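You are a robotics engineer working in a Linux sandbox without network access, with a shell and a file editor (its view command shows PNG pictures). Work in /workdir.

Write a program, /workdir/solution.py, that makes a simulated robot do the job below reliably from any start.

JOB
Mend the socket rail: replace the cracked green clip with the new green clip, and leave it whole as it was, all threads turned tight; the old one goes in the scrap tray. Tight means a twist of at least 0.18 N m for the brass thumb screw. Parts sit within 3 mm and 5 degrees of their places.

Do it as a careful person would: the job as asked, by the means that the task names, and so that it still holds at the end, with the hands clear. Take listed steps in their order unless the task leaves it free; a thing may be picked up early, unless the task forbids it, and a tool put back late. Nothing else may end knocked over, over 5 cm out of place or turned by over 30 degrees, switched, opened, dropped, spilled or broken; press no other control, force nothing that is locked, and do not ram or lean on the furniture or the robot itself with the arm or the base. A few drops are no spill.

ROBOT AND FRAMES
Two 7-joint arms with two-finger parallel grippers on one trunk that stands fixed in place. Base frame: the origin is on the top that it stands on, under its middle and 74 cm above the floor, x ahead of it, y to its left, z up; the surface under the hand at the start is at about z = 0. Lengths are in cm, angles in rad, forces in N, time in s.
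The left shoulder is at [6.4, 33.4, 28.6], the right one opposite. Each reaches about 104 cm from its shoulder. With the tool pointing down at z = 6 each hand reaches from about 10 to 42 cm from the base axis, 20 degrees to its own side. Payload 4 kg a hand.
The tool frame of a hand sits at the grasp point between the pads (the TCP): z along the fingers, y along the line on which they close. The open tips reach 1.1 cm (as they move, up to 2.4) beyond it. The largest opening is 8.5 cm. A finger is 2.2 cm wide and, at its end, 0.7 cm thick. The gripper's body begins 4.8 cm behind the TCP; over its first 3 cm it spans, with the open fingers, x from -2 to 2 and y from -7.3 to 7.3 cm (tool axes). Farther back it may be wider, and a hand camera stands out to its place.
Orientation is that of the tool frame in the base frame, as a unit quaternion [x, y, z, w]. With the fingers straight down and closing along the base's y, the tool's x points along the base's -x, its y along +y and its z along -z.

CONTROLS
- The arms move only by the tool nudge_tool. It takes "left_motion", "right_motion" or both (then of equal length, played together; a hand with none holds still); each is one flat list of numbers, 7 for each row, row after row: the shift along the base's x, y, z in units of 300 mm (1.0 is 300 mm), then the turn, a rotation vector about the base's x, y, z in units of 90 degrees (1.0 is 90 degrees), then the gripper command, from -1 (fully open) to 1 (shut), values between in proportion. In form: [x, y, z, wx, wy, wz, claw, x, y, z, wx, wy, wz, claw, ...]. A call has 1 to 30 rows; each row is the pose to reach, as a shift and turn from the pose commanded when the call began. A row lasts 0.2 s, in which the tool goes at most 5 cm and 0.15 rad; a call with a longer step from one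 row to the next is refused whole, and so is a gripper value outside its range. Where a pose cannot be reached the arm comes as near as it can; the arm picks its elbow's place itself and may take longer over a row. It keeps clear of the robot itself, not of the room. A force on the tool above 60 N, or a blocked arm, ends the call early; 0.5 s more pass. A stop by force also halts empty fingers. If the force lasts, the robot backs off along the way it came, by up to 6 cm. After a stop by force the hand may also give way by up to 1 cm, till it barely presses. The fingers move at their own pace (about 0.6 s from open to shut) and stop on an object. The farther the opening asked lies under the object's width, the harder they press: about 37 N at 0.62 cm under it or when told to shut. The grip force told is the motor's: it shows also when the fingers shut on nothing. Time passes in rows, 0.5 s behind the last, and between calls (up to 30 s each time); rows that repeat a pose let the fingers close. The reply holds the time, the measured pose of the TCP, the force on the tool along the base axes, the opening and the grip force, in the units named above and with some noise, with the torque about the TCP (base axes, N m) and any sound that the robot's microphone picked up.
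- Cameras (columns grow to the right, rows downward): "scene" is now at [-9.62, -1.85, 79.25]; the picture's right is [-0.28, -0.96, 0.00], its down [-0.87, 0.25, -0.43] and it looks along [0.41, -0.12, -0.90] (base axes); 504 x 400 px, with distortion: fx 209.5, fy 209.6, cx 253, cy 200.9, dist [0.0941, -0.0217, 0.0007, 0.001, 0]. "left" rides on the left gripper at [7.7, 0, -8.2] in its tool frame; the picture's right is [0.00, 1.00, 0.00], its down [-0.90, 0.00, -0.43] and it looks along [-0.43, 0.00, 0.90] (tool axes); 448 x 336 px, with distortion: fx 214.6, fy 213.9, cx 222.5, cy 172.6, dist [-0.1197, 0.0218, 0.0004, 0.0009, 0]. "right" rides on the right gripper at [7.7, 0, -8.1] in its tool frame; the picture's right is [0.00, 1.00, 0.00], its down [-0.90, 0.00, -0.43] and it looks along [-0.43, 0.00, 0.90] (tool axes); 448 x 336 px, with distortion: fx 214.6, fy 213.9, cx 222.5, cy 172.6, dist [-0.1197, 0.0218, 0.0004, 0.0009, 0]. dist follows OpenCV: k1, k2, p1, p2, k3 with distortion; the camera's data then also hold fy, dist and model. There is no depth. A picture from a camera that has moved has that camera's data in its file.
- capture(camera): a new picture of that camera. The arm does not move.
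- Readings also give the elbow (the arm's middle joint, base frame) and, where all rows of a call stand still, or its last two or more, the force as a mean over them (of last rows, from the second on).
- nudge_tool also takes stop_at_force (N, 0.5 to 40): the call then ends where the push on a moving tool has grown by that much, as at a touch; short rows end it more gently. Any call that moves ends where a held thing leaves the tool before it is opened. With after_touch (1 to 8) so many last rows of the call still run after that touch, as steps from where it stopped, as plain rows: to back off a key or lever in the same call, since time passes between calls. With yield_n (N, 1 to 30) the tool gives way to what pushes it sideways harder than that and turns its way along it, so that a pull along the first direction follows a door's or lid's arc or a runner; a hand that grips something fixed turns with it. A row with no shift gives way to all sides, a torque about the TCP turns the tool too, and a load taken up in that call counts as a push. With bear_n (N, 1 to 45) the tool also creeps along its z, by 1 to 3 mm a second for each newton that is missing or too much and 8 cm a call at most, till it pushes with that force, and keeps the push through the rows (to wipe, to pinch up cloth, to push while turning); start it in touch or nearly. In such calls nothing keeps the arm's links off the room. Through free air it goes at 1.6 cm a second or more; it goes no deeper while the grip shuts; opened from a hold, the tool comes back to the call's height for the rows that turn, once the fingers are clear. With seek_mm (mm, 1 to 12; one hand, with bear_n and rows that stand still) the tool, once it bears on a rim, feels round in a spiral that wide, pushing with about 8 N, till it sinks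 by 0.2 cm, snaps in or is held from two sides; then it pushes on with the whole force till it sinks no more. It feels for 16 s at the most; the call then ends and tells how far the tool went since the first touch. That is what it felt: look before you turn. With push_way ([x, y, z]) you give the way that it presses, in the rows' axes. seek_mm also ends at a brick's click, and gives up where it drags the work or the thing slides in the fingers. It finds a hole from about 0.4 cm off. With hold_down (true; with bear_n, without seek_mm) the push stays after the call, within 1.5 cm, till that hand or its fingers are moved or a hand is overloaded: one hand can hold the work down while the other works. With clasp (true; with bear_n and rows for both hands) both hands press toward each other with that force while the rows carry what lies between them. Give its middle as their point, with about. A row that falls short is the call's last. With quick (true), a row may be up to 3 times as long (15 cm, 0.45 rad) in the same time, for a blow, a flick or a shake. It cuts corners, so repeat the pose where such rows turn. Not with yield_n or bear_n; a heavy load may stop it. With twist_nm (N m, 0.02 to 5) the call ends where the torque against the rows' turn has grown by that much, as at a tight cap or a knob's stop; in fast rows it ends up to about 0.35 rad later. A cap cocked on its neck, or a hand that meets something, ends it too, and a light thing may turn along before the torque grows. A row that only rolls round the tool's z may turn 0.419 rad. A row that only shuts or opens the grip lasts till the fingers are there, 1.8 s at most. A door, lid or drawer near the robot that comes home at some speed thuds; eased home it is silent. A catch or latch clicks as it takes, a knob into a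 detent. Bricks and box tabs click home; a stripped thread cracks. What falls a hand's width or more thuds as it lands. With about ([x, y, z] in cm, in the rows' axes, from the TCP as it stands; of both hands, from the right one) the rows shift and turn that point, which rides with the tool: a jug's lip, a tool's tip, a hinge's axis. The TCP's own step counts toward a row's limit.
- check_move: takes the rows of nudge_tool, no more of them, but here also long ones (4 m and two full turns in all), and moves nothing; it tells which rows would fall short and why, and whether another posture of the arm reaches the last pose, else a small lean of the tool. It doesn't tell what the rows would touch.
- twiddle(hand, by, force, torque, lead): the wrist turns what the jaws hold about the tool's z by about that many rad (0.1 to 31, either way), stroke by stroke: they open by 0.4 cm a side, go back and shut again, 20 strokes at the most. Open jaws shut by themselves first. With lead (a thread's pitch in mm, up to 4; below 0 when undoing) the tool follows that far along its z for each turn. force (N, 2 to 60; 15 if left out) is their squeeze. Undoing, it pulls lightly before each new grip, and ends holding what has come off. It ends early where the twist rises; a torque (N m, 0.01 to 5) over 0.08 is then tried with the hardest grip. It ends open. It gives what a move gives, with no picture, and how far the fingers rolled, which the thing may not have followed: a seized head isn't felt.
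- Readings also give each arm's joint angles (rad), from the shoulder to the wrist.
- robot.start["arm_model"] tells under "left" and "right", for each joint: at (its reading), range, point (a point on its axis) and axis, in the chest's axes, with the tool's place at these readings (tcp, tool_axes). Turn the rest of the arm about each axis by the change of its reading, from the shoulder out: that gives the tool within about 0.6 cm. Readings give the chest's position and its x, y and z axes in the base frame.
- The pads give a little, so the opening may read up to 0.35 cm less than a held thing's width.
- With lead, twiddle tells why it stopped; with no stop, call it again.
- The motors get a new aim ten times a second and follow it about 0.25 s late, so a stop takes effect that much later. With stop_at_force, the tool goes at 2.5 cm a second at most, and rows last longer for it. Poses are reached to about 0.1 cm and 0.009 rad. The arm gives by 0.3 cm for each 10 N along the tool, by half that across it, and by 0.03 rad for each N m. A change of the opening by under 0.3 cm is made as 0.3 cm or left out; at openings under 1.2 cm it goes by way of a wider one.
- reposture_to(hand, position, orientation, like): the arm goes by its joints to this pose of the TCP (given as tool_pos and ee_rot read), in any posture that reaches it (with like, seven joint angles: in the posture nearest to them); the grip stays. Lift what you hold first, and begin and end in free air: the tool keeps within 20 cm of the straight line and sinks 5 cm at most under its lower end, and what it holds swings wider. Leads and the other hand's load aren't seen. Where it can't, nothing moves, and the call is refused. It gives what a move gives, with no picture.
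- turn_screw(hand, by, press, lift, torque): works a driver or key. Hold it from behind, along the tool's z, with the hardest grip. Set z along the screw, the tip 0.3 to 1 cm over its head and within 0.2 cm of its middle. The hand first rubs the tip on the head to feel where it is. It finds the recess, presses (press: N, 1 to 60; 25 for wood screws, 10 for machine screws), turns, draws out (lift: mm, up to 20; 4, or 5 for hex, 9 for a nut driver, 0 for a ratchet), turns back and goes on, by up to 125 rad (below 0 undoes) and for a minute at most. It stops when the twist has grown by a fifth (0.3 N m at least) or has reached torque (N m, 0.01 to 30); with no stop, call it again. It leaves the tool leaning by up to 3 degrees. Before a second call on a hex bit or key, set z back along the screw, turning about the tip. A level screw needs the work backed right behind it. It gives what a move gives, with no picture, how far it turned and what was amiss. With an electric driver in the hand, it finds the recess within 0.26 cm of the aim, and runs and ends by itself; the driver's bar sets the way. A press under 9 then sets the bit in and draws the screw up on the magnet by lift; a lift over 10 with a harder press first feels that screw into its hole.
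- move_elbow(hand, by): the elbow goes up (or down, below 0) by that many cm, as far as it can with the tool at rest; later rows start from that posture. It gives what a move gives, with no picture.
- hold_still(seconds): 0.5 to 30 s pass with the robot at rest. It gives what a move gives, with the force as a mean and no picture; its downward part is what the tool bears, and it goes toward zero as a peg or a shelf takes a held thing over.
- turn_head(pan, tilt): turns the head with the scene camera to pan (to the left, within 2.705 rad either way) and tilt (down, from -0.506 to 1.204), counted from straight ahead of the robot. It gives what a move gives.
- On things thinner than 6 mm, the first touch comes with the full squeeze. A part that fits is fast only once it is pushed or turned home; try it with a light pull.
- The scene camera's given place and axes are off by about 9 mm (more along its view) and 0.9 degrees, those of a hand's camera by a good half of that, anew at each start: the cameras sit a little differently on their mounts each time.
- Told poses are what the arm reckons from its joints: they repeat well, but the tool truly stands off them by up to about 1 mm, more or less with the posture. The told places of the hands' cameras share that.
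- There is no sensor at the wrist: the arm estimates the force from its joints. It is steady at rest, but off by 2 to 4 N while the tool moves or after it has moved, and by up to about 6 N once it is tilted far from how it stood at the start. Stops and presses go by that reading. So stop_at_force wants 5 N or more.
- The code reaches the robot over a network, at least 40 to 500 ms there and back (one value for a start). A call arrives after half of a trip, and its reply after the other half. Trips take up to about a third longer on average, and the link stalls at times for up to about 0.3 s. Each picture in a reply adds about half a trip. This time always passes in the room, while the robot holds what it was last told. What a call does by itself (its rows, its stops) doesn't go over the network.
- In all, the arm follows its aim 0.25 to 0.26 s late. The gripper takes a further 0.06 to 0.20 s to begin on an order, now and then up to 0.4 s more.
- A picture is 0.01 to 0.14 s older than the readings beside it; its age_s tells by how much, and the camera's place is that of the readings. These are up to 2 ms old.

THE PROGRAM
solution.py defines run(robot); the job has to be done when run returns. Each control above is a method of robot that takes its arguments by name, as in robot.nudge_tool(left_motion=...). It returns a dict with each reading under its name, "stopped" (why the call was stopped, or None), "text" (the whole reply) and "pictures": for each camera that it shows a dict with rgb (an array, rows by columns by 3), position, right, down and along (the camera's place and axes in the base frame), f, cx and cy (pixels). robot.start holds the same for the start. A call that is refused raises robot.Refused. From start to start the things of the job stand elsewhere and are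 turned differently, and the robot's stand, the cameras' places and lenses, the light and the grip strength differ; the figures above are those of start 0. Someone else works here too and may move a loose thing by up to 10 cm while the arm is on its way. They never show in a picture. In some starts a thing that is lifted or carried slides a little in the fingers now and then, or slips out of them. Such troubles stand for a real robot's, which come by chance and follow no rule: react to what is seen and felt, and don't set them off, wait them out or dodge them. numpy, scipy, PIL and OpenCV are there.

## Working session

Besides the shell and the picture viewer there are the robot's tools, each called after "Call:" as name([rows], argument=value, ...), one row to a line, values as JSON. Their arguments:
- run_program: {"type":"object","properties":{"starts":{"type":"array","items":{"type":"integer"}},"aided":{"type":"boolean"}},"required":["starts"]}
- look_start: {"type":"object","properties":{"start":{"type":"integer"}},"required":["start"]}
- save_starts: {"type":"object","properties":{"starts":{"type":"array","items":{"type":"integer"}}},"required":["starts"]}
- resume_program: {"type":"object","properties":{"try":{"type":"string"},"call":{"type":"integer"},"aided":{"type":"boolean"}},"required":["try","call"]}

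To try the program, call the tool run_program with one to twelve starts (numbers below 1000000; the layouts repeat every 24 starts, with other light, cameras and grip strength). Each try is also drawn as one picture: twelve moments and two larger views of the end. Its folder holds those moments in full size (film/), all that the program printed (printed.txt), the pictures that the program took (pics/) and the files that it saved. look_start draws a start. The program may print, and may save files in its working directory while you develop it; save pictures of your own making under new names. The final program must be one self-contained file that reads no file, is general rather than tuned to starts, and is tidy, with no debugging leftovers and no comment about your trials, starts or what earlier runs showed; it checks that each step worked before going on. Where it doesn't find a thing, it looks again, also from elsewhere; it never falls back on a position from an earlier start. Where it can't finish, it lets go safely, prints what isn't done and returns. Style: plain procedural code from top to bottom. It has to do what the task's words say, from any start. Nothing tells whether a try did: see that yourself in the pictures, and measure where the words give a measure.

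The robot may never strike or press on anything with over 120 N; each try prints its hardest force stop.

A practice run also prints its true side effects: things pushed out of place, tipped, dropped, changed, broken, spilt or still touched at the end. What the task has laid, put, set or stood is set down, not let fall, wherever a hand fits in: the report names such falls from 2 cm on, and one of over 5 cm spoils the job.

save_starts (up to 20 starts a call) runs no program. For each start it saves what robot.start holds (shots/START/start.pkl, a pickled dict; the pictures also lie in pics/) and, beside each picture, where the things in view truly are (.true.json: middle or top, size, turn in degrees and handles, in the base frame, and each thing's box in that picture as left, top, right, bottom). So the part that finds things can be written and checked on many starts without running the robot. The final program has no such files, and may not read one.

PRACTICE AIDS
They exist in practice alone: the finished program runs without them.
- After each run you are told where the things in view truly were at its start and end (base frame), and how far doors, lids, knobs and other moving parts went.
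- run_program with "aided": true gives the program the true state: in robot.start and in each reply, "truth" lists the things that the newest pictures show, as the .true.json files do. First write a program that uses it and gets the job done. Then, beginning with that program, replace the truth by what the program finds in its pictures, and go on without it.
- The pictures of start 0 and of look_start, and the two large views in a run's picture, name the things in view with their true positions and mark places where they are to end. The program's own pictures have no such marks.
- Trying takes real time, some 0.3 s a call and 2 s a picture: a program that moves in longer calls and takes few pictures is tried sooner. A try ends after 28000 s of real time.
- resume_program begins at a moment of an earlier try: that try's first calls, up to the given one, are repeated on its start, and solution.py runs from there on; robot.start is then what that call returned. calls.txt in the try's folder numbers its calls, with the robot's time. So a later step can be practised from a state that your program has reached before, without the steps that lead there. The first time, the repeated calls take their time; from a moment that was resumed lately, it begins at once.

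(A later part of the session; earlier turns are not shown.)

```bash
cd /workdir && sed -n 1,520p solution.py
```

```text
"""Mend the socket rail: swap the cracked green clip for the new one and put all the rest back as it was.

Lengths are in cm and angles in rad. A pose is a 4 x 4 matrix, in the base frame unless said otherwise.
A thing's own frame sits at the middle of its foot; the board's x runs along the rail to its open end.
`w` is what the program knows of the world: the last readings, and where each thing is and what carries it.
"""
from itertools import product
from types import SimpleNamespace

import cv2
import numpy as np
from numpy.linalg import inv, norm
from scipy.ndimage import map_coordinates
from scipy.optimize import least_squares
from scipy.sparse.csgraph import dijkstra
from scipy.spatial import ConvexHull
from scipy.spatial.transform import Rotation


# ---------------------------------------------------------------- geometry

def pose(x=0, y=0, z=0, yaw=0, pitch=0, roll=0):
    """A pose, or an array of poses if any argument is an array."""
    values = np.stack(np.broadcast_arrays(x, y, z, yaw, pitch, roll), -1)
    flat = values.reshape(-1, 6)
    poses = np.tile(np.eye(4), (len(flat), 1, 1))
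    poses[:, :3, :3] = Rotation.from_euler('ZYX', flat[:, 3:]).as_matrix()
    poses[:, :3, 3] = flat[:, :3]
    return poses.reshape(values.shape[:-1] + (4, 4))


def apply(place, points):
    return np.asarray(points, float) @ np.swapaxes(place[..., :3, :3], -1, -2) + place[..., None, :3, 3]


def yaw_of(place):
    return np.arctan2(place[1, 0], place[0, 0])


def lean_of(place):
    return np.arccos(np.clip(place[..., 2, 2], -1, 1))


def apart(a, b):
    """The distance and the angle between poses."""
    cosine = (np.sum(a[..., :3, :3] * b[..., :3, :3], (-1, -2)) - 1) / 2
    return norm(a[..., :3, 3] - b[..., :3, 3], axis=-1), np.arccos(np.clip(cosine, -1, 1))


def near(a, b, distance, angle):
    far, turned = apart(a, b)
    return (far < distance) & (turned < angle)


def grid(*axes):
    return np.array(list(product(*axes)), float)


def box(length, width, height, foot=np.eye(4), skin=0.0):
    """A solid: its middle, its half sizes, its corners, and a skin that the robot keeps out of."""
    half = np.array([length, width, height]) / 2
    middle = foot @ pose(z=height / 2)
    return SimpleNamespace(middle=middle, half=half, skin=skin, corners=apply(middle, grid(*[(-1, 1)] * 3) * half))


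def drum(diameter, height, foot=np.eye(4)):
    solid = box(0, 0, height, foot)
    angle, level = grid(np.arange(24) * np.pi / 12, (0, height)).T
    solid.half[:2] = diameter / 2
    solid.corners = apply(foot, np.c_[np.cos(angle) * diameter / 2, np.sin(angle) * diameter / 2, level])
    return solid


def rod(start, end, radius):
    x, y, z = np.subtract(end, start)
    return box(0, 0, norm([x, y, z]), pose(*start, np.arctan2(y, x), np.arctan2(np.hypot(x, y), z)), radius)


# ---------------------------------------------------------------- the things and the robot

BOARD_TOP = 2.2
RAIL_TOP = 0.9
CLIP_TOP = 1.6
HOLE = 8.5
SEATS = {'red': -16.1, 'white': -12.29, 'yellow': -8.48, 'cracked': -4.67, 'orange': -0.86, 'blue': 2.95, 'stop': 7.4}
RETURNS = {'new': SEATS['cracked'], 'orange': SEATS['orange'], 'blue': SEATS['blue']}
SOCKETS = {'red': 1.8, 'white': 1.9, 'yellow': 2.0, 'green': 2.2, 'orange': 2.5, 'blue': 2.7}
CLIPS = ('red', 'white', 'yellow', 'cracked', 'orange', 'blue', 'new')
PARTS = (*CLIPS, 'stop', 'green socket')
ROUND = ('screw', 'green socket')
TOPS = {'table': 0, 'board': BOARD_TOP, 'tray': 0.4, 'stop': 0, **dict.fromkeys(CLIPS, CLIP_TOP)}
ENTRY = 9.7  # where a clip stands just clear of the rail's tip
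HANGS = {'stop': 0.6, 'green socket': 1.2, 'screw': CLIP_TOP}  # how far a part is lifted before all of it is clear
SLIPS = {**dict.fromkeys((*PARTS, 'screw'), 1.1), 'green socket': 2.1}  # how far it can slide down in the fingers
THREAD = 31  # how far the screw turns in its thread
TIGHT = 0.32  # N m; well over the twist that the job asks for, since the wrist only estimates it
TITLES = {'board': 'board', 'stop': 'end stop', 'screw': 'thumb screw', 'tray': 'scrap tray',
          'green socket': 'green socket', **{name: name + ' clip' for name in CLIPS}}
SCREW_IN_STOP = pose(HOLE - SEATS['stop'])
SCREW_LAID = pose(3.6, 0, 1.3, pitch=-1.57)  # out of the end stop, it lies level on its knob
SHEET = pose(roll=np.radians(64)) @ pose(y=14.85)

# The first solid of a shape is the one that is looked for in pictures; of a socket, that is its dark mouth.
SHAPES = {
    'board': [box(39, 8.4, BOARD_TOP), box(25.1, 2, RAIL_TOP, pose(-5.45, 0, BOARD_TOP)),
              box(1.5, 5, 1.6, pose(-18.75, 0, BOARD_TOP))],
    'hole': [drum(0.66, 0.01)],
    'stop': [box(5, 3.4, CLIP_TOP)],
    'screw': [drum(2.6, 1.6, pose(z=2.8)), drum(1.2, 0.6, pose(z=2.2)), drum(0.6, 2.2)],
    'tray': [box(12.4, 9.4, 0.1, pose(z=2.5), skin=-np.inf)] + [box(13, 0.4, 2.6, pose(y=y), 0.4) for y in (-4.8, 4.8)]
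            + [box(0.4, 10, 2.6, pose(x), 0.4) for x in (-6.3, 6.3)],
    'leaflet': [box(42, 29.7, 0.1, SHEET, skin=1.5), box(42, 17, 1, pose(y=8.5), skin=1.5),
                box(30, 8, 18, pose(y=13), skin=1.5)],
    **{name: [box(3.8, 3.4, CLIP_TOP), drum(0.9, 1.2, pose(z=CLIP_TOP))] for name in CLIPS},
    **{name + ' socket': [drum(size - 0.6, 0.01, pose(z=3.6)), drum(size, 3.6)] for name, size in SOCKETS.items()},
}

HANDS = ('left', 'right')
OTHER = {'left': 'right', 'right': 'left'}
SHOULDER = {'left': np.array([6, 33, 28.57]), 'right': np.array([6, -33, 28.57])}
WRIST_SENSE = {'left': 1, 'right': -1}  # the way the last joint turns about the tool's z
UPPER_ARM, FOREARM, WRIST = 42.08, 31.43, 30.95
WIDE_OPEN = 8.5
SLACK = 1.3  # how much wider than a thing the fingers open
SQUEEZE = 0.9  # how much narrower than a thing they are told to close
DOWN = pose(roll=np.pi)
HOVER = pose(z=-6)  # from a grasp to the pose from which the hand looks before it
HEAD = rod((-16, 0, 74), (-16, 0, 84), 10)
MAST = np.linspace((1.6, 0, 11), (-17, 0, 72), 5)
TRUNK = [drum(9.2, 9), box(19.5, 7, 4, pose(-1.5, 0, 8), skin=0.5)]
TRUNK += [rod(low, high, 2.5) for low, high in zip(MAST, MAST[1:])]
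TRUNK += [rod(top * (1, 1, 0), top, 4.8) for top in SHOULDER.values()]
TRUNK += [rod(top - (0, 0, 2), top, 7) for top in SHOULDER.values()]


def where(w, name):
    if name == 'table':
        return np.eye(4)
    if name in HANDS:
        place = pose(*w.told[name + '_tool_pos'])
        place[:3, :3] = Rotation.from_quat(w.told[name + '_ee_rot']).as_matrix()
        return place
    return where(w, w.on[name]) @ w.at[name]


def note(w, name, place, on=None):
    """Remember where a thing is, and with `on` what carries it from now on."""
    w.on[name] = on or w.on.get(name, 'table')
    w.at[name] = inv(where(w, w.on[name])) @ place


def imagine(w, name, on, at):
    """The world as it would be if a thing were at a pose on a carrier."""
    return SimpleNamespace(**vars(w) | {'on': w.on | {name: on}, 'at': w.at | {name: at}})


def rides(w, name, carrier):
    return name == carrier or (name in w.on and rides(w, w.on[name], carrier))


def riders(w, carrier):
    return [name for name in w.on if rides(w, name, carrier)]


def on_rail(w, along):
    return where(w, 'board') @ pose(along, 0, BOARD_TOP)


def along_rail(w, name):
    return (inv(where(w, 'board')) @ where(w, name))[0, 3]


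def engaged(w, name):
    """Whether the rail holds a clip or the end stop, so that it can only slide."""
    return name in (*CLIPS, 'stop') and w.on.get(name) == 'board' and along_rail(w, name) < 7.9


def toppled(w, name):
    return lean_of(where(w, name)) > 0.25


def bare(w, name):
    """Whether a part is the end stop and has lost its screw."""
    return name == 'stop' and w.on['screw'] != 'stop'


def corners(w, name):
    return apply(where(w, name), np.vstack([solid.corners for solid in SHAPES[name]]))


def finger_reach(opening):
    """How far the finger tips stand out beyond the TCP."""
    return np.sqrt(5.715 ** 2 - (opening / 2 - 0.71) ** 2) - 3.645


def arm_solids(w, hand):
    tool, elbow = where(w, hand), w.told[hand + '_elbow']
    wrist, palm, camera, left, right, tips = apply(tool, [(0, 0, -WRIST), (0, 0, -8), (6, 0, -13), (0, -4.5, -5),
                                                          (0, 4.5, -5), (0, 0, -3)])
    return [rod(SHOULDER[hand], elbow, 6.5), rod(elbow, wrist, 6), rod(wrist, palm, 4.6), rod(palm, camera, 4.6),
            rod(left, right, 3.5), rod(palm, tips, 5.5)]


# ---------------------------------------------------------------- seeing

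# A hue has four channels, each a mix of the logs of R, G and B, less the table's.
# A colour is a range (low, high, softness) in some of them.
RED, YELLOW, LIGHT, WARM = range(4)
CHANNELS = np.array([(1, -1, 0), (0, 1, -1), (1 / 3, 1 / 3, 1 / 3), (1.1, 0.1, -0.9)], np.float32)
COLOURS = {
    'wood': {RED: (0.12, 1, 0.16), YELLOW: (-0.25, 0.34, 0.2), LIGHT: (-3, 0.4, 0.3)},
    'green': {RED: (-2, -0.18, 0.2), YELLOW: (-0.2, 1.5, 0.2), LIGHT: (-3, 1, 0.3)},
    'blue': {RED: (-2, 0.1, 0.2), YELLOW: (-2.5, -0.2, 0.3), LIGHT: (-3, 1, 0.3)},
    'orange': {RED: (0.25, 2, 0.2), WARM: (0.42, 4, 0.4)},
    'brass': {RED: (-0.2, 0.62, 0.2), YELLOW: (0.4, 3.5, 0.3), LIGHT: (-3, 1, 0.3)},
    'grey': {RED: (-0.2, 0.4, 0.2), WARM: (-1.2, -0.27, 0.25)},
    'black': {RED: (-0.6, 0.4, 0.3), YELLOW: (-0.6, 0.4, 0.3), LIGHT: (-5, -0.85, 0.7)},
    'shade': {LIGHT: (-5, -1.6, 1)},
    'paper': {RED: (-0.1, 0.1, 0.1), YELLOW: (-0.2, -0.02, 0.09), LIGHT: (-0.7, 1.5, 0.3)},
    'steel': {RED: (-0.16, -0.015, 0.05), YELLOW: (-0.28, 0.02, 0.1), LIGHT: (-1.6, 1.5, 0.3)},
}
COLOUR_OF = {'board': 'wood', 'stop': 'grey', 'screw': 'brass', 'tray': 'steel', 'leaflet': 'paper', 'blue': 'blue',
             'orange': 'orange', 'cracked': 'green', 'new': 'green', 'green socket': 'shade', 'hole': 'shade'}

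GLARE = 0.25  # pixels by which the bright surroundings eat into a dark thing

# The outline of a wide open finger and its links as the hand's camera sees it, in the tool frame.
FINGER = [[(-0.88, 4.17, -2.83), (-0.87, 4.17, 0.87), (1.06, 4.14, 0.85), (1.04, 5.03, 0.85), (0.72, 5.13, 0.46)],
          [(0.84, 5.53, -0.3), (0.92, 5.47, -2.26)],
          [(1.45, 5.15, -3.06), (1.45, 5.29, -3.17), (1.46, 5.42, -3.44)],
          [(0.98, 5.95, -3.3), (0.96, 6.59, -3.52)],
          [(1.52, 6.72, -3.67), (1.48, 6.87, -3.71), (1.42, 7.29, -4.07)]]


def new_view(w, camera, picture):
    eye = pose(*picture['position'])
    eye[:3, :3] = Rotation.from_matrix(np.c_[picture['right'], picture['down'], picture['along']]).as_matrix()
    rgb = np.asarray(picture['rgb'], np.float32)
    hue = np.log(cv2.GaussianBlur(rgb, (0, 0), 0.7) + 6) @ CHANNELS.T
    hue -= np.median(hue[hue[..., LIGHT] >= np.median(hue[..., LIGHT])], 0)
    return SimpleNamespace(camera=camera, eye=eye @ w.trim[camera], rgb=rgb, hue=hue,
                           focal=np.array([picture['f'], picture.get('fy', picture['f'])]),
                           centre=np.array([picture['cx'], picture['cy']]), dist=picture.get('dist', [0] * 5))


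def capture(w, camera):
    return new_view(w, camera, w.robot.capture(camera=camera)['pictures'][camera])


def project(view, points):
    local = (points - view.eye[:3, 3]) @ view.eye[:3, :3]
    depth = np.maximum(local[..., 2], 0.5 * np.hypot(local[..., 0], local[..., 1]) + 1e-6)
    x, y = local[..., 0] / depth, local[..., 1] / depth
    k1, k2, p1, p2, k3 = view.dist
    r2 = x * x + y * y
    gain = 1 + r2 * (k1 + r2 * (k2 + r2 * k3)) + 2 * (p1 * y + p2 * x)
    return np.stack([x * gain + p2 * r2, y * gain + p1 * r2], -1) * view.focal + view.centre


def sample(image, pixels, outside=0.0):
    return map_coordinates(image, [pixels[..., 1], pixels[..., 0]], order=1, cval=outside)


def tint(view, colour):
    """For each pixel, from 0 to 1, how much it has that colour."""
    inside = [np.minimum(view.hue[..., channel] - low, high - view.hue[..., channel]) / softness
              for channel, (low, high, softness) in COLOURS[colour].items()]
    glint = colour == 'brass' and view.rgb[..., 1] > 245
    return np.clip(np.min(inside, 0) + 0.5, glint, 1)


def paint(view, clouds, grow=0):
    """The pixels that the convex hulls of these clouds of points cover."""
    mask = np.zeros(view.rgb.shape[:2], np.float32)
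    for points in clouds:
        ahead = points[(points - view.eye[:3, 3]) @ view.eye[:3, 2] > 0.5]
        if len(ahead) > 2:
            cv2.fillConvexPoly(mask, cv2.convexHull(np.round(project(view, ahead)).astype(np.int32)), 1)
    return cv2.dilate(mask, np.ones((2 * grow + 1,) * 2))


def clouds_of(name, place):
    return [apply(place, solid.corners) for solid in SHAPES[name]]


def hidden(w, view, name, place=None):
    """The pixels that tell nothing about a thing: the robot, other things, and what it carries if it is at `place`."""
    solids = TRUNK + [solid for hand in HANDS if hand != view.camera for solid in arm_solids(w, hand)]
    ball = grid(*[(-1, -0.4, 0.4, 1)] * 3)
    ball *= 0.85 / norm(ball, axis=1)[:, None]
    clouds = [(solid.corners[:, None] + solid.skin * ball).reshape(-1, 3) for solid in solids]
    if view.camera in HANDS:
        y = w.told[view.camera + '_gripper_width'] / 2
        z = finger_reach(2 * y)
        pad = np.vstack([grid((-1.1, 1.1), (y, y + 0.8), (z, z - 5)), grid((-0.7, 0.7), [y + 1.4], (z - 1, z - 5))])
        links = np.vstack([grid((-1.9, 1.9), (y - 0.1, y + 3), [z - 4.2]), grid((-1.9, 1.9), (0.6, 7), [-7.5])])
        palm = grid((-2.8, 2.8), (0, 4), (-5.2, -7.5))
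        clouds += [apply(where(w, view.camera), part * (1, side, 1))
                   for part in (pad, links, palm) for side in (-1, 1)]
    for other in set(w.on) - {'board', 'hole'}:
        if rides(w, name, other) or (name, other) == ('cracked', 'tray'):
            continue
        if not rides(w, other, name):
            clouds += clouds_of(other, where(w, other))
        elif place is not None:
            clouds += clouds_of(other, place @ inv(where(w, name)) @ where(w, other))
    return paint(view, clouds, grow=3)


def spot(w, view, name, around, spread):
    """Coarse search: the pose within `spread` of `around` at which a thing best covers its colour, or None."""
    solid = SHAPES[name][0]
    margin = np.clip(solid.half[1] / 3, 0.7, 1.0)
    ring = grid(*[np.linspace(-1, 1, 9)] * 2, [0])
    ring = ring[abs(ring).max(1) == 1]
    colour = cv2.morphologyEx(tint(view, COLOUR_OF[name]), cv2.MORPH_CLOSE, np.ones((5, 5)))
    evidence = (colour - 0.5) * (1 - hidden(w, view, name))

    def along_ring(size):
        return sample(evidence, project(view, apply(places @ solid.middle, ring * size)))

    steps = np.arange(-spread, spread, 1.5 * margin)
    seeds = grid(steps, steps)
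    seeds = seeds[norm(seeds, axis=1) < spread] + around[:2, 3]
    places = pose(*seeds.T, around[2, 3])
    filled = np.maximum(along_ring(0.6 * solid.half[1]), 0).mean(1)
    order = np.argsort(along_ring(1.4 * solid.half[0]).mean(1) / 2 - filled)
    seeds = seeds[order[filled[order] > 0.12][:1500]]
    if len(seeds) == 0:
        return None
    turn = 1.5 * margin / solid.half[0]
    yaws = yaw_of(around) + np.arange(-np.pi / 2, np.pi / 2, turn)
    guesses = np.c_[np.repeat(seeds, len(yaws), 0), np.tile(yaws, len(seeds))]
    for scale in (0.7, 0.5, 0.3, 0.15, 0):
        places = pose(guesses[:, 0], guesses[:, 1], around[2, 3], guesses[:, 2])
        score = np.mean(along_ring(solid.half - margin) - along_ring(solid.half + margin), 1)
        best = np.argsort(-score)[:12]
        guesses = (guesses[best, None] + grid(*[(-1, 0, 1)] * 3) * scale * (margin, margin, turn)).reshape(-1, 3)
    return places[best[0]] if score[best[0]] > 0.27 else None


def trace(line, step):
    """Points along a polyline, each with a second point just ahead of it."""
    run = np.r_[0, np.cumsum(norm(np.diff(line, axis=0), axis=1))]
    at = np.arange(step / 2, run[-1] - 0.02, step)[:, None] + (0, 0.01)
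    return np.stack([np.interp(at, run, axis) for axis in np.transpose(line)], -1)


def outline(w, view, name, place):
    """The silhouette of a thing at a pose, anticlockwise in the picture, in the thing's own frame."""
    solid = SHAPES[name][0]
    rays = apply(place, solid.corners) - view.eye[:3, 3]
    ring = ConvexHull(rays[:, :2] / -rays[:, 2:]).vertices
    points = trace(solid.corners[np.r_[ring, ring[0]]], 0.07 * np.sqrt(solid.half[0]))
    if name in CLIPS and engaged(w, name):
        points[(abs(points[:, 0, 1]) < 1) & (points[:, 0, 2] < RAIL_TOP), :, 2] = RAIL_TOP
    if name == 'board':  # its short ends count fourfold, since they alone tell where it is lengthwise
        points = np.repeat(points, 1 + 3 * np.isclose(abs(points[:, 0, 0]), solid.half[0]), 0)
    return points


def edges(view, colour, blind, points, radius):
    """Where the colour ends, within `radius` pixels of each traced point: pixels, normals, in view, found."""
    pixels = project(view, points)
    along = pixels[:, 1] - pixels[:, 0]
    normals = np.c_[-along[:, 1], along[:, 0]] / (norm(along, axis=1)[:, None] + 1e-9)
    steps = np.arange(-radius - 3, radius + 3.01, 0.25)
    strips = pixels[:, :1] + normals[:, None] * steps[:, None]
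    share = sample(colour, strips)
    rgb = np.stack([sample(view.rgb[..., k], strips) for k in range(3)], -1)
    covered = sample(blind, strips, 1) > 0
    fall = (share[:, :-20] - share[:, 20:]) * ~covered[:, 10:-10]
    slope = norm(rgb[:, 14:-6] - rgb[:, 6:-14], axis=2)
    peak = np.argmax(fall ** 5 * slope, 1)
    window = abs(np.arange(fall.shape[1]) - peak[:, None]) <= 8
    peak = np.argmax(slope * window, 1)
    weight = slope ** 4 * (abs(np.arange(fall.shape[1]) - peak[:, None]) <= 4) + 1e-9
    offset = weight @ steps[10:-10] / weight.sum(1) + GLARE
    found = np.max(fall * window, 1) > 0.3
    return pixels[:, 0] + normals * offset[:, None], normals, ~covered[:, len(steps) // 2], found


def align(view, colour, blind, trace_at, guess, axes, doubt, radii):
    """Fit an outline to the picture. `doubt` is how far the pose may be off, as pose() values in `axes`.

    Gives the pose, and the share of the outline in view that lies on an edge.
    """
    free = np.flatnonzero(doubt)
    scales = np.diag(doubt)[free]
    relative = inv(axes) @ guess
    shift = np.zeros(len(free))

    def placed(values):
        return axes @ pose(*(values @ scales)) @ relative

    def misfit(values):
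        return np.sum((project(view, apply(placed(values), points[:, 0])) - pixels) * normals, 1)

    for radius in radii:
        points = trace_at(placed(shift))
        pixels, normals, shown, found = edges(view, colour, blind, apply(placed(shift), points), radius)
        shift = least_squares(lambda values: np.r_[misfit(values)[found & shown], np.tile(values, 9) * 0.2], shift,
                              loss='cauchy', f_scale=radius / 3, max_nfev=12).x
    matched = found & shown & (abs(misfit(shift)) < 1.5)
    return placed(shift), matched.sum() / max(shown.sum(), 20, len(shown) / 5)


def fit(w, view, name, guess, doubt=0.5):
    """Fine search: the pose of a resting thing near `guess`, and from 0 to 1 how well the picture bears it out."""
    half, blind = SHAPES[name][0].half, hidden(w, view, name, guess)
    freedom = np.array((1, 0.3, 0, 0, 0, 0) if engaged(w, name) else (1, 1, 0, 0.5 / half[0], 0, 0))
    if name == 'board':  # it may shift lengthwise only if a short end is in view, and not at a grazing angle
        rim = outline(w, view, name, guess)[:, 0]
        ends = apply(guess, rim[np.isclose(abs(rim[:, 0]), half[0])] * (1.02, 1, 1))
        sight = view.eye[:3, 3] - ends
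        ends = ends[sight[:, 2] > 0.5 * abs(sight @ guess[:3, 0])]
        freedom[0] = np.sum(sample(blind, project(view, ends), 1) == 0) > 16
    first = np.clip(round(1.5 * doubt * view.focal[0] / norm(guess[:3, 3] - view.eye[:3, 3])), 4, 30)
    return align(view, tint(view, COLOUR_OF[name]), blind, lambda at: outline(w, view, name, at), guess,
                 pose(*guess[:3, 3], yaw_of(guess)), doubt * freedom, (first, first // 2 + 1, 3, 2))


def patches(solid, faces=(-1, 0, 1)):
    """Points spread evenly over a solid's bottom (-1), sides (0) and top (1), and their normals."""
    hull = ConvexHull(solid.corners)
    a, b, c = solid.corners[hull.simplices.T]
    areas = norm(np.cross(b - a, c - a), axis=1) / 2 * np.isin(hull.equations[:, 2].round(), faces)
    run = np.arange(0.05, areas.sum(), 0.1)
    k = np.searchsorted(areas.cumsum(), run)
    out, across = np.sqrt((areas.cumsum()[k] - run) / areas[k]), np.arange(len(k)) * 0.618 % 1
    return a[k] + out[:, None] * (b[k] - a[k] + across[:, None] * (c[k] - b[k])), hull.equations[k, :3]


def markings(w, name):
    """The coloured surfaces by which a part is known however it lies: colour, points, normals."""
    if name == 'green socket':
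        return [('green', *patches(drum(2.2, 1.2, pose(z=1.4)), [0])), ('shade', *patches(SHAPES[name][0], [1]))]
    if name == 'screw':
        return [(colour, *patches(solid)) for colour, solid in zip(('brass', 'brass', 'steel'), SHAPES[name])]
    head = [('brass', *patches(drum(2.6, 1.6, SCREW_IN_STOP @ pose(z=2.6))))] if name == w.on['screw'] else []
    return [(COLOUR_OF[name], *patches(solid)) for solid in SHAPES[name]] + head


def sunk(w, name, places):
    """How deep a part would be inside the table or the board at each of these poses."""
    points = np.concatenate(clouds_of(name, inv(where(w, 'board')) @ places), -2)
    in_board = np.min(SHAPES['board'][0].half * (1, 1, 2) - abs(points), -1)
    return np.maximum(in_board, -points[..., 2]).max(-1, initial=0)


def behind_board(w, view, points):
    """Whether the board hides these points from a view."""
    share = (BOARD_TOP - points[..., 2:]) / (view.eye[2, 3] - points[..., 2:])
    crossing = apply(inv(where(w, 'board')), points + share * (view.eye[:3, 3] - points))
    return (share[..., 0] > 0) & (abs(crossing) < SHAPES['board'][0].half)[..., :2].all(-1)


def lie_of(w, views, name):
    """The pose, turned any way at all, at which a part best covers its colours, and how well it or its body shows."""
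    marks, chance = markings(w, name), np.random.default_rng(0)
    shown = [1 - hidden(w, view, name) for view in views]
    layers = [(view, (tint(view, colour) - 0.55) * mask, points, normals)
              for colour, points, normals in marks for view, mask in zip(views, shown)]
    middle = pose(*marks[0][1].mean(0))

    def cover(middles, count=len(layers)):
        places, total = middles @ inv(middle), 0
        for view, evidence, points, normals in layers[:count]:
            sight, spots = (inv(middles) @ view.eye)[..., :3, 3], apply(places, points)
            facing = np.maximum(sight @ normals.T, 0) / norm(sight, axis=-1, keepdims=True)
            total += np.sum(facing * ~behind_board(w, view, spots) * sample(evidence, project(view, spots)), -1)
        return total / sum(len(points) for _, _, points, _ in layers) - 0.03 * sunk(w, name, places) ** 2

    steps = np.arange(-25, 25, 0.5)
    seeds = grid(steps, steps, np.arange(1, 6, 0.5)) + where(w, name)[:3, 3] * (1, 1, 0)
    votes = sum(sample(cv2.blur(evidence.clip(0), (17, 17)).clip(0) ** 0.5, project(view, seeds))
                for view, evidence, _, _ in layers[:len(views)])
    quarters = chance.uniform(-2, 2, (3, 3000))
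    quarters[1:, ::2] = quarters[1:, ::2].round()  # every other guess lies square on the table
    guesses = pose(*seeds[np.argsort(-votes)[:100].repeat(30)].T, *quarters * np.pi / 2)
    guesses = guesses[np.argsort(-cover(guesses))[:40]]
    for scale in np.geomspace(0.5, 0.03, 30):
        tries = guesses[:, None] @ pose(*chance.normal(size=(6, 40, 12)) * scale * np.linspace(0, 1, 12))
        guesses = tries[np.arange(40), cover(tries).argmax(1)]
    best = guesses[cover(guesses).argmax()]
    return best @ inv(middle), max(cover(best), cover(best, len(views)))


def calibrate(w, hand, views):
    """Find how a hand's camera really sits from the outline of the open fingers, which all its views share."""
    view = SimpleNamespace(**vars(views[-1]))
    view.rgb = np.mean([each.rgb for each in views], 0)
    view.hue = np.mean([each.hue for each in views], 0)
    lines = [np.array(line)[::-side] * (1, side, 1) for line in FINGER for side in (1, -1)]
    points = np.vstack([trace(line, 0.04)[2:-2] for line in lines])
    tool, black = where(w, hand), tint(view, 'black')
    seen, support = align(view, black, 0 * black, lambda at: points, tool, view.eye,
                          (0.4, 0.4, 0.6, 0.01, 0.01, 0.01), (24, 18, 12, 8, 4, 2, 2))
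    if support > 0.85:
        w.trim[hand] = inv(view.eye) @ tool @ inv(seen) @ view.eye
    return support > 0.85


# ---------------------------------------------------------------- moving

def to_arm(hand, tools):
    """Tool poses as their arm sees them: the wrist's bearing and distance, the TCP's height, pitch, lean and roll."""
    x, y, _ = (tools[:, :3, 3] - WRIST * tools[:, :3, 2] - SHOULDER[hand]).T
    angles = Rotation.from_matrix((pose(yaw=-np.arctan2(y, x)) @ tools @ DOWN)[:, :3, :3]).as_euler('YXZ')
    return np.c_[np.arctan2(y, x), np.hypot(x, y), tools[:, 2, 3], angles]


def from_arm(hand, values):
    tools = pose(z=values[:, 2], yaw=values[:, 0])
    wrist = SHOULDER[hand][:2] + values[:, 1:2] * tools[:, :2, 0]
    tools[:, :3, :3] = tools[:, :3, :3] @ Rotation.from_euler('YXZ', values[:, 3:]).as_matrix() @ DOWN[:3, :3]
    tools[:, :2, 3] = wrist + WRIST * tools[:, :2, 2]
    return tools
```

```bash
cd /workdir && sed -n 520,1000p solution.py
```

```text
def stretch(hand, tools):
    return norm(tools[:, :3, 3] - WRIST * tools[:, :3, 2] - SHOULDER[hand], axis=1)


def elbow_for(hand, tools):
    """Where the elbow is at these tool poses when it stands as high as it can."""
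    x, y, z = (tools[:, :3, 3] - WRIST * tools[:, :3, 2] - SHOULDER[hand]).T
    span = stretch(hand, tools)
    rise = np.arccos(np.clip((UPPER_ARM ** 2 + span ** 2 - FOREARM ** 2) / (2 * UPPER_ARM * span), -1, 1))
    return SHOULDER[hand] + UPPER_ARM * pose(yaw=np.arctan2(y, x), pitch=-rise - np.arcsin(z / span))[:, :3, 0]


def way_to(w, hand, tools):
    """How much work it is to get the hand to these poses, the other hand's making way included."""
    change = to_arm(hand, tools) - to_arm(hand, where(w, hand)[None])
    return abs(change) @ (0.2, 0.005, 0.005, 0.2, 0.2, 0.2) + (0 if w.parked[OTHER[hand]] else 0.7)


def room_around(w, points, fixed, ignore=None):
    """The distance from points to the nearest of the fixed solids and the things, save what `ignore` carries."""
    solids = [(solid.middle, solid) for solid in fixed]
    for name in w.on:
        if not rides(w, name, ignore):
            place = where(w, name)
            solids += [(place @ solid.middle, solid) for solid in SHAPES[name]]
    flat = np.ascontiguousarray(points.reshape(-1, 3).T)
    room = np.full(flat.shape[1], np.inf)
    for middle, solid in solids:
        beyond = np.maximum(abs(middle[:3, :3].T @ (flat - middle[:3, 3:])) - solid.half[:, None], 0)
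        room = np.minimum(room, np.sqrt((beyond * beyond).sum(0)) - solid.skin)
    return room.reshape(points.shape[:-1])


def hand_balls(opening):
    """The hand as balls in the tool frame: x, y, z, radius."""
    y, z = opening / 2, finger_reach(opening)
    side = np.vstack([grid((-0.8, 0.8), [y + 0.35], (z - 0.3, z - 1.4), [0.35]), (0, y + 0.7, z - 1.6, 0.8),
                      (0, y + 0.7, z - 3, 0.9), grid((-1.2, 1.2), [y + 0.6], [z - 4.7], [0.9]),
                      (0, y + 2, z - 5.6, 1.4), (0, 5.2, -8, 1.8), (5.5, 2.5, -17, 3)])
    middle = [(0, 0, -10.5, 4.3), (0, 0, -15, 4.6), (0, 0, -20, 4.6), (0, 0, -25, 4.8), (7.7, 0, -9.5, 2.5),
              (6, 0, -12.5, 2.5)]
    return np.vstack([side, side * (1, -1, 1, 1), middle])


def load_balls(w, hand):
    """What the hand holds, as balls in the tool frame."""
    lattice = grid((-1, 0, 1), (-1, 0, 1), (-1, 1))
    points = [point for name in riders(w, hand) for solid in SHAPES[name]
              for point in apply(inv(where(w, hand)) @ where(w, name) @ solid.middle, lattice * solid.half)]
    return np.c_[np.reshape(points, (-1, 3)), np.zeros(len(points))]


def clearance(w, hand, tools, balls, ignore=None, alone=False):
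    """For each tool pose, the room round the arm and the hand's balls; below 0 where it collides or can't reach."""
    shoulder, span = SHOULDER[hand], stretch(hand, tools)
    bearing, _, _, _, lean, roll = to_arm(hand, tools).T
    wrist, elbow = tools[:, :3, 3] - WRIST * tools[:, :3, 2], elbow_for(hand, tools)
    ahead, aside = pose(yaw=bearing)[:, :3, :2].transpose(2, 0, 1)
    forearm, fingers = wrist - elbow, tools[:, :3, 2]
    bend = np.arctan2(np.sum(np.cross(forearm, fingers) * aside, 1), np.sum(forearm * fingers, 1))
    # A wrist that is bent back past straight may flip over, and then it holds the elbow out to the side.
    play = np.min([2.85 - abs(bearing), 2.85 - abs(roll) - abs(lean), 1.96 - bend, bend + 0.08], 0)
    result = np.min([3 * (span - 24.6), 3 * (72.9 - span), 30 * play, np.sum((elbow - shoulder) * ahead, 1) - 1], 0)
    able = result > -8
    wrist, elbow, along = wrist[able, None], elbow[able, None], np.linspace(0, 1, 6)[:, None]
    points = np.concatenate([apply(tools[able], balls[:, :3]), wrist + along * (elbow - wrist),
                             elbow + along[1:4] * (shoulder - elbow)], 1)
    radii = np.r_[balls[:, 3], [6] * 9]
    fixed = TRUNK + [HEAD] + ([] if alone else arm_solids(w, OTHER[hand]))
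    room = np.min([room_around(w, points, fixed, ignore or hand),
                   points[..., 2], (w.wall_offsets - points[..., :2] @ w.wall_normals.T).min(2)], 0)
    result[able] = np.minimum(result[able], (room - radii).min(1))
    return result


def follow(w, hand, tools, opening=None, **options):
    """Send the tool through poses, one a row. False if the arm was stopped or fell short."""
    if opening is not None:
        w.jaws[hand] = opening
    for first in range(0, len(tools), 20):
        start, part = where(w, hand), np.asarray(tools)[first:first + 20]
        turns = Rotation.from_matrix(part[:, :3, :3] @ start[:3, :3].T).as_rotvec()
        rows = np.c_[(part[:, :3, 3] - start[:3, 3]) / 30, turns / (np.pi / 2),
                     np.full(len(part), 1 - 2 * w.jaws[hand] / WIDE_OPEN)]
        w.told = w.robot.nudge_tool(**{hand + '_motion': np.vstack([rows, rows[-1]]).ravel().tolist()}, **options)
        if w.told['stopped'] or not near(where(w, hand), part[-1], 0.6, 0.05):
            return False
    return True


def line(start, goal, step):
    distance, angle = apart(start, goal)
    share = np.linspace(0, 1, int(max(distance / step, angle / 0.12)) + 2)[1:, None]
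    turn = Rotation.from_matrix(goal[:3, :3] @ start[:3, :3].T).as_rotvec()
    tools = pose(*(start[:3, 3] + share * (goal[:3, 3] - start[:3, 3])).T)
    tools[:, :3, :3] = Rotation.from_rotvec(share * turn).as_matrix() @ start[:3, :3]
    return tools


def glide(w, hand, goal, step=2.0, **options):
    return follow(w, hand, line(where(w, hand), goal, step), **options)


def set_jaws(w, hand, opening):
    if opening != w.jaws[hand]:
        follow(w, hand, [where(w, hand)] * 3, opening)


def raise_elbow(w, hand):
    """The elbow swings out as the tool rolls; bring it back up to where the ways are planned for."""
    sag = elbow_for(hand, where(w, hand)[None])[0] - w.told[hand + '_elbow']
    if norm(sag) > 8:
        w.told = w.robot.move_elbow(hand=hand, by=min(sag[2], 40))


def sweep(hand, keys, step):
    """Tool poses along the legs between key poses, which are given as the arm sees them, with a halt at each."""
    legs = [keys[:1]]
    for a, b in zip(keys, keys[1:]):
        rough = from_arm(hand, np.linspace(a, b, 6))
        distance, angle = apart(rough[1:], rough[:-1])
        count = 5 * max(distance.max() / step, angle.max() / min(0.13, 0.08 * step))
        if count > 0.02:
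            legs += [np.linspace(a, b, int(count) + 2)[1:], [b]]
    return from_arm(hand, np.vstack(legs + [keys[-1]]))


def route(w, hand, start, goal, opening):
    """Key poses of a short and low free way from start to goal, or None. Legs are checked only as they are needed."""
    ends = np.array([start, goal])
    a, b = to_arm(hand, ends)
    balls = np.vstack([hand_balls(opening), load_balls(w, hand)])
    margin, height_cost = (1.0, 0.3) if riders(w, hand) else (1.5, 0.01)
    room = clearance(w, hand, ends, balls)
    if room[1] < -0.1:
        return None

    def free(tools):
        gone = norm(tools[:, None, :2, 3] - ends[:, :2, 3], axis=2)
        wanted = (np.minimum(room / 2, room - 0.05) + gone * margin / 8).min(1)
        return clearance(w, hand, tools, balls) >= np.minimum(wanted, margin)

    chance = np.random.default_rng(0)
    keys = a + chance.random((500, 6)) * (b - a) + chance.normal(size=(500, 6)) * (0.25, 9, 0, 0.15, 0.1, 0.6)
    keys = np.r_[[a, b] * 11, keys * (1, 1, 0, 1, 1, 1)]
    lifts = np.resize(np.repeat((0, 1.2, 2.4, 4, 6, 8, 11, 15, 20, 26, 34), 2), len(keys))
    keys[:, 2] = np.maximum(keys[:, 2], min(a[2], b[2]) + lifts)
    keys = keys[free(from_arm(hand, keys)) & (keys[:, 1] > 15) & (abs(keys[:, 5]) < np.pi)]
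    heights = keys[:, 2] - keys[:, 2].min()
    costs = norm((keys[:, None] - keys) * (40, 1, 1, 30, 30, 10), axis=2)
    costs = 5 + costs * (1 + height_cost * np.maximum(heights[:, None], heights))
    for _ in range(700):
        towards_goal = dijkstra(costs.T.copy(), indices=1, return_predecessors=True)[1]
        path = [0]
        while towards_goal[path[-1]] >= 0:
            path.append(towards_goal[path[-1]])
        blocked = [leg for leg in zip(path, path[1:]) if not free(sweep(hand, keys[[*leg]], 1.2)).all()]
        if not blocked:
            return keys[path] if len(path) > 1 else None
        for leg in blocked:
            costs[leg] = np.inf
            costs[[*leg]] += 1
    return None


def travel(w, hand, goal, opening=None):
    """Take the hand, and what it holds, round everything to a pose. False if it didn't get there."""
    opening = opening or w.jaws[hand]
    if opening < w.jaws[hand] and where(w, hand)[2, 3] > 12:
        set_jaws(w, hand, opening)
    keys = route(w, hand, where(w, hand), goal, w.told[hand + '_gripper_width'])
    w.parked[hand] = False
    if keys is None:
        return False
    tools = sweep(hand, keys, 2.0 if riders(w, hand) else 4.0)
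    for part in np.array_split(tools, len(tools) // 9 + 1):
        kept_up = follow(w, hand, part)
        raise_elbow(w, hand)
        if not kept_up:
            return False
    set_jaws(w, hand, opening)
    return True


def park(w, hand):
    """Take a hand as far out of the other's way as the room allows."""
    if w.parked[hand]:
        return
    tools = from_arm(hand, grid(np.arange(-1.5, 1.6, 0.25), (26, 36), (16, 32), [0], [0], [0]))
    work = np.vstack([corners(w, name)[:, :2] for name in ('board', 'tray', 'new') if name in w.on])
    swept = np.linspace(work, SHOULDER[OTHER[hand]][:2], 8).reshape(-1, 2)
    away = norm(tools[:, None, :2, 3] - swept, axis=2).min(1)
    room = clearance(w, hand, tools, hand_balls(WIDE_OPEN))
    merit = np.minimum(away, 32) / 4 + np.minimum(room, 3) / 4 - way_to(w, hand, tools)
    if not any(room[k] > 0.6 and travel(w, hand, tools[k]) for k in np.argsort(-merit)):
        raise RuntimeError(f'the {hand} hand finds no way to a resting place')
    w.parked[hand] = True


def visit(w, point, distance, hands=HANDS, skip=0, shun=()):
    """Bring a hand's camera over a point on the table, far from the shunned viewpoints. Gives the hand, or None."""
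    yaw, pitch = grid(np.arange(12) * np.pi / 6, (-0.5, -0.25, 0, 0.25, 0.5, 0.75)).T
    tools = pose(*point[:2], 2, yaw, -pitch) @ DOWN @ pose(z=-distance)
    eyes = apply(tools, [(7.7, 0, -8.2)])
    sight = eyes + np.linspace(0, 0.85, 12)[:, None] * ((*point[:2], 2) - eyes)
    open_sight = np.minimum(room_around(w, sight, TRUNK).min(1), 3)
    novelty = np.min([norm(eyes[:, 0] - viewpoint, axis=1) for viewpoint in shun], 0, initial=25) / 2
    options = []
    for hand in hands:
        room = np.clip(clearance(w, hand, tools, hand_balls(WIDE_OPEN), alone=True) - 0.6, 0, 4)
        cramped = np.maximum(32 - stretch(hand, tools), 0) / 8
        cost = way_to(w, hand, tools) + abs(pitch - 0.25) + cramped - open_sight - novelty - room / 2
        options += [(cost[k], hand, k) for k in np.flatnonzero(room)]
    for _, hand, k in sorted(options)[skip:skip + 4]:
        park(w, OTHER[hand])
        if travel(w, hand, tools[k], WIDE_OPEN):
            return hand
    return None


# ---------------------------------------------------------------- keeping track of things

def over(w, name, place, margin=0):
    return name in w.on and all(abs(inv(where(w, name)) @ place)[:2, 3] < SHAPES[name][0].half[:2] + margin)


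def ground(w, name, place):
    """What a loose part rests on at this place."""
    for clip in ('cracked', 'new') if name == 'green socket' else ():
        if norm((where(w, clip) - place)[:2, 3]) < 0.8 and lean_of(place) < 0.5:
            return clip
    return 'board' if over(w, 'board', place) else 'tray' if over(w, 'tray', place) else 'table'


def landmark(w, name):
    """What to look at in order to find a thing: for a socket on a clip, that clip."""
    return w.on[name] if w.on[name] in CLIPS else name


def resting(w, place, on):
    return pose(*place[:2, 3], where(w, on)[2, 3] + TOPS[on], yaw_of(place))


def vacant(w, name, place):
    """Whether a thing could be at this place; two clips, or a clip and the end stop, cannot share one."""
    blocks = {*CLIPS, 'stop'}
    return name not in blocks or all(apart(where(w, other), place)[0] > 3 for other in blocks & set(w.on) - {name})


def candidates(w, view, name, around, spread):
    """Rough poses within `spread` of `around` at which a thing may be, each with what it would rest on."""
    for level in (0, BOARD_TOP) if name in PARTS else [around[2, 3]]:
        best = spot(w, view, name, pose(*around[:2, 3], level, yaw_of(around)), spread)
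        for turn in () if best is None else (0, np.pi / 2) if name in PARTS else [0]:
            guess = best @ pose(yaw=turn)
            if guess[:3, 0] @ around[:3, 0] < 0 and name != 'leaflet':
                guess = guess @ pose(yaw=np.pi)
            on = ground(w, name, guess) if name in PARTS else None
            yield resting(w, guess, on) if on else guess, on


def see(w, view, name, spread=0):
    """Update where a thing is from a view: close to where it was, or else within `spread`. False if it isn't seen."""
    around, on = where(w, name if name in w.on else 'board'), None
    place, support = fit(w, view, name, around) if name in w.on else (None, 0)
    if spread and support < (0.65 if name == 'cracked' else 0.8):
        to_beat = support + 0.1
        for guess, below in candidates(w, view, name, around, spread):
            found, match = fit(w, view, name, fit(w, view, name, guess, 0.8)[0])
            merit = match - 0.08 * abs(found[:3, 1] @ around[:3, 0])
            if merit > to_beat and vacant(w, name, found):
                place, support, on, to_beat = found, match, below, merit
    if support < (0.4 if name in ('leaflet', 'cracked', 'tray') else 0.55):
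        return False
    if name == 'cracked' and near(place, around, 0.8, 0.2):  # its broken outline cannot tell so slight a turn
        place = pose(*place[:3, 3], yaw_of(around))
    note(w, name, place, on)
    return True


def pin(w, view, mark):
    """A dark hole is a sharper landmark than an outline: if it shows well, shift what carries it to fit it."""
    place, support = fit(w, view, mark, where(w, mark))
    if support > 0.75:
        note(w, w.on[mark], pose(*(place - where(w, mark))[:3, 3]) @ where(w, w.on[mark]))


def look(w, hand, name):
    """Look with a hand's camera for a thing, and for the board if that is close by. False if the thing isn't seen."""
    view = capture(w, hand)
    if over(w, 'board', where(w, hand), 10) and see(w, view, 'board'):
        pin(w, view, 'hole')
    elif rides(w, name, 'board'):
        return False
    if name == 'board' or toppled(w, name):
        return True
    seen = see(w, view, name, 0 if engaged(w, name) or name == 'tray' else 14)
    if seen and w.on['green socket'] == name and not engaged(w, name):
        pin(w, view, 'green socket')
    return seen


def search(w, name):
    """Look for a thing from more and more places until a hand's camera has seen it from close by; gives that view."""
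    last = where(w, name if name in w.on else 'board')[:2, 3]
    behind_arms = [top[:2] * 1.45 for top in SHOULDER.values()]
    ring = [last + 22 * np.array([np.cos(angle), np.sin(angle)]) for angle in np.arange(6) * np.pi / 3]
    points = [last] * (name in w.on) + sorted(behind_arms, key=lambda point: norm(point - last))[:1] + ring
    for skip, point in product((0, 5), points):
        hand = visit(w, point, 20, skip=skip)
        if not any(see(w, capture(w, camera), name, 70) for camera in (hand, 'scene') if camera):
            continue
        hand = visit(w, where(w, name)[:2, 3], 12 if name in CLIPS else 18, skip=skip)
        if hand:
            view = capture(w, hand)
            if name != 'board' and rides(w, name, 'board'):
                see(w, view, 'board')
            if see(w, view, name, 12):
                return view
    raise RuntimeError(f'the {TITLES[name]} is nowhere to be seen')


def views_round(w, point):
    """Slanting views of a point from several sides."""
    views = []
    for _ in range(4):
        shun = [point + (0, 0, 20)] + [view.eye[:3, 3] for view in views]
        views.append(capture(w, visit(w, point, 12, shun=shun) or 'scene'))
    return views


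def socket_on_stud(w, views):
    """Whether the green socket stands on a clip. The new clip is found afresh, as the socket may have struck it."""
    if not toppled(w, 'new'):
        see(w, max(views, key=lambda view: fit(w, view, 'new', where(w, 'new'))[1]), 'new', 5)
    for clip, view in product(('new', 'cracked'), views):
        if not toppled(w, clip):
            seated = imagine(w, 'green socket', clip, pose(z=CLIP_TOP))
            place = where(seated, 'green socket')
            found, support = fit(seated, view, 'green socket', place)
            if support > 0.75 and apart(found, place)[0] < 0.6:
                note(w, 'green socket', place, clip)
                return True
    return False


def knob_shows(w, views, stop):
    """Whether the screw's knob shows where it would be if the screw stood in an end stop at that pose."""
    seated = imagine(imagine(w, 'stop', 'table', stop), 'screw', 'stop', SCREW_IN_STOP)
    knob = apply(where(seated, 'screw'), [(0, 0, 3.4)])
    signs = [(tint(view, 'brass') - 0.4) * (1 - hidden(seated, view, 'screw')) for view in views]
    return sum(sample(sign, project(view, knob))[0] for sign, view in zip(signs, views)) > 0


def way_round(views, place):
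    """The bare end stop fills the same space four ways round; its hole and its groove are darker than its faces."""
    places = place @ pose(0, 0, 0.8, *grid((0, np.pi), [0], (0, np.pi)).T) @ pose(z=-0.8)
    marks = np.r_[apply(SCREW_IN_STOP, [(0, 0, CLIP_TOP)]), grid((-2, 0, 2), [0], [0])]
    merit = 0
    for view in views:
        left, middle, right = (sample(view.hue[..., LIGHT], project(view, apply(places, marks + (0, y, 0))))
                               for y in (-1, 0, 1))
        facing = ((inv(places) @ view.eye)[:, 2:3, 3] - 0.8) * (marks[:, 2] - 0.8) > 3
        merit += np.sum(facing * (np.minimum(left, right) - middle - 0.1), 1)
    return places[merit.argmax()]


def recover(w, name):
    """Find a part that has fallen, however it lies, and the socket or the screw that may have come off it."""
    stance, leeway = (SCREW_LAID, 0.15) if name == 'screw' else (np.eye(4), 0.25)
    for _ in range(4):
        last = where(w, name)
        views = views_round(w, last[:3, 3])
        if name == 'green socket' and socket_on_stud(w, views):
            return
        if name == 'screw' and knob_shows(w, views, where(w, 'stop')):
            note(w, name, where(w, 'stop') @ SCREW_IN_STOP, 'stop')
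            return
        note(w, name, last, 'table')
        place, score = lie_of(w, views, name)
        if name in ROUND:  # its y may as well be level
            place = place @ pose(yaw=np.arctan2(place[2, 1], place[2, 0]))
        emptied = name == 'stop' and not knob_shows(w, views, place)
        if emptied:
            place = way_round(views, place)
        if score > 0.012:
            foot = place @ inv(stance)
            on = ground(w, name, foot)
            note(w, name, resting(w, foot, on) @ stance if lean_of(foot) < leeway else place, on)
            if apart(place, last)[0] < 7:
                break
    else:
        raise RuntimeError(f'the {TITLES[name]} has fallen and is nowhere to be seen')
    if name == 'new' and w.on['green socket'] != 'cracked':
        recover(w, 'green socket')
    if emptied and not bare(w, name):
        recover(w, 'screw')


# ---------------------------------------------------------------- handling things

def lying_grasps(w, name, body):
    """Ways to hold a toppled part from any side that is up, with the tips past its middle; a socket also endwise."""
    place, half = where(w, name), body.half
    axes, sides = {'screw': ([1], 8), 'green socket': ([0, 1, 2], 2)}.get(name, ([0, 1], 2))
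    axis, side, pitch, shift = grid(axes, np.arange(sides) * 2 * np.pi / sides, np.arange(42) * 0.15, (-0.7, 0, 0.7)).T
    across = place @ body.middle @ pose(yaw=(axis == 0) * np.pi / 2, roll=(axis == 2) * np.pi / 2)
    tools = across @ pose(yaw=side, pitch=pitch) @ pose(shift, 0, 1.0 if name in ROUND else 0.3)
    widths, tilt, skew = 2 * half[axis.astype(int)], lean_of(tools @ DOWN), abs(tools[:, 2, 1])
    tools[:, 2, 3] = np.maximum(tools[:, 2, 3], TOPS[w.on[name]] + 0.3 + 1.1 * np.sin(tilt))
    tools = inv(place) @ tools @ pose(z=-finger_reach(widths))
    usable = (tilt < 1.1) & (skew < 0.45)
    return tools[usable], widths[usable], (tilt + 4 * skew + 5 * abs(shift))[usable]


def grasps(w, name):
    """Ways to hold a thing: tool poses in its frame, its width between the fingers, and how awkward each way is."""
    body = max(SHAPES[name], key=lambda solid: solid.half.prod())
    if toppled(w, name):
        return lying_grasps(w, name, body)
    if name == 'screw':
        yaws, pitches, tips = np.arange(12) * np.pi / 6, np.arange(-3, 4) * 0.04, 2.8
    elif name == 'green socket':
        yaws, pitches, tips = np.arange(8) * np.pi / 4, (0, 0.2, 0.4), 1.5
    else:
        yaws, pitches, tips = np.arange(4) * np.pi / 2, np.arange(-5, 6) * 0.15, 0.55
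    yaw, pitch = grid(yaws, pitches).T
    widths = 2 * np.where(abs(np.cos(yaw)) > 0.7, body.half[1], body.half[0])
    height = tips + 0.6 * np.cos(pitch) + 0.8 * abs(np.sin(pitch))
    tools = pose(0, 0, height, yaw, -pitch) @ DOWN @ pose(z=0.6 - finger_reach(widths))
    leaning = abs(pitch) * (60 if name == 'screw' else 3) + (pitch < 0)
    return tools, widths, leaning + (widths > widths.min()) * (6 if name == 'stop' else 1)


def effort(w, name, places):
    """How awkward it is to hold a thing at each of the places: hands x grasps x places, infinite where impossible."""
    tools, widths, awkward = grasps(w, name)
    spins = pose(yaw=np.arange(0, 2 * np.pi, 0.4 if w.on[name] == 'stop' else 7))
    costs = np.full((2, len(tools), len(places)), np.inf)
    for (h, hand), width in product(enumerate(HANDS), set(widths)):
        at = (np.asarray(places)[None] @ tools[widths == width, None]).reshape(-1, 4, 4)
        balls, span = np.vstack(hand_balls(width + SLACK) @ spins), stretch(hand, at)
        fingers, body = (np.minimum(*(clearance(w, hand, each, balls[part], name, True) for each in (at, at @ HOVER)))
                         for part in (balls[:, 3] < 1, balls[:, 3] >= 1))
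        strains = [5 * (0.3 - fingers), 1.5 - body, (30 - span) / 8, (span - 70) / 6, 6 * (lean_of(at @ DOWN) - 0.85)]
        cost = np.maximum(strains, 0).sum(0)
        costs[h, widths == width] = np.where(np.minimum(fingers, body) < 0, np.inf, cost).reshape(-1, len(places))
    return costs + awkward[:, None] / 2


def free_places(w, name, point):
    """Places on the table round a point, in line with the board, that leave room for a thing and the fingers."""
    board = where(w, 'board')
    places = board @ pose(*grid(np.arange(-45, 46, 3), np.r_[-44.7:-8:3, 8.7:30:3]).T)
    feet = [corners(w, each) for each in ('board', 'tray', 'leaflet', 'new')] + [solid.corners for solid in TRUNK]
    feet = np.vstack(feet)
    sides = ConvexHull(feet[feet[:, 2] < 0.5, :2]).equations
    on_table = (places[:, :2, 3] @ sides[:, :2].T + sides[:, 2]).max(1) < 0
    places = places[on_table & (room_around(w, places[:, :3, 3] + (0, 0, 1), TRUNK, name) > 4.4)]
    distance = norm(places[:, :2, 3] - point[:2], axis=1)
    return places[np.argsort(distance)[:50]], np.sort(distance)[:50]


def can_carry(w, hand, name, grasp, width, goal):
    start, end = (above(w, name, place) @ grasp for place in (where(w, name), goal))
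    return route(imagine(w, name, hand, inv(grasp)), hand, start, end, width) is not None


def above(w, name, place):
    """Where a carried thing is just clear of a place."""
    return pose(z=SLIPS[name] + HANGS.get(name, 0) + 2.6 * (ground(w, name, place) == 'tray')) @ place


def approach(w, name, goals, extra=0.0, sliding=False):
    """Put open fingers round a thing, in a grasp that also suits one of the goals (all of them, for sliding).

    Gives the grip: its hand, grasp and width, the goal's number, and how the thing rests. None if no grasp serves.
    """
    tools, widths, _ = grasps(w, name)
    setbacks, only_hidden = np.zeros((2, len(tools), 1)), False
```

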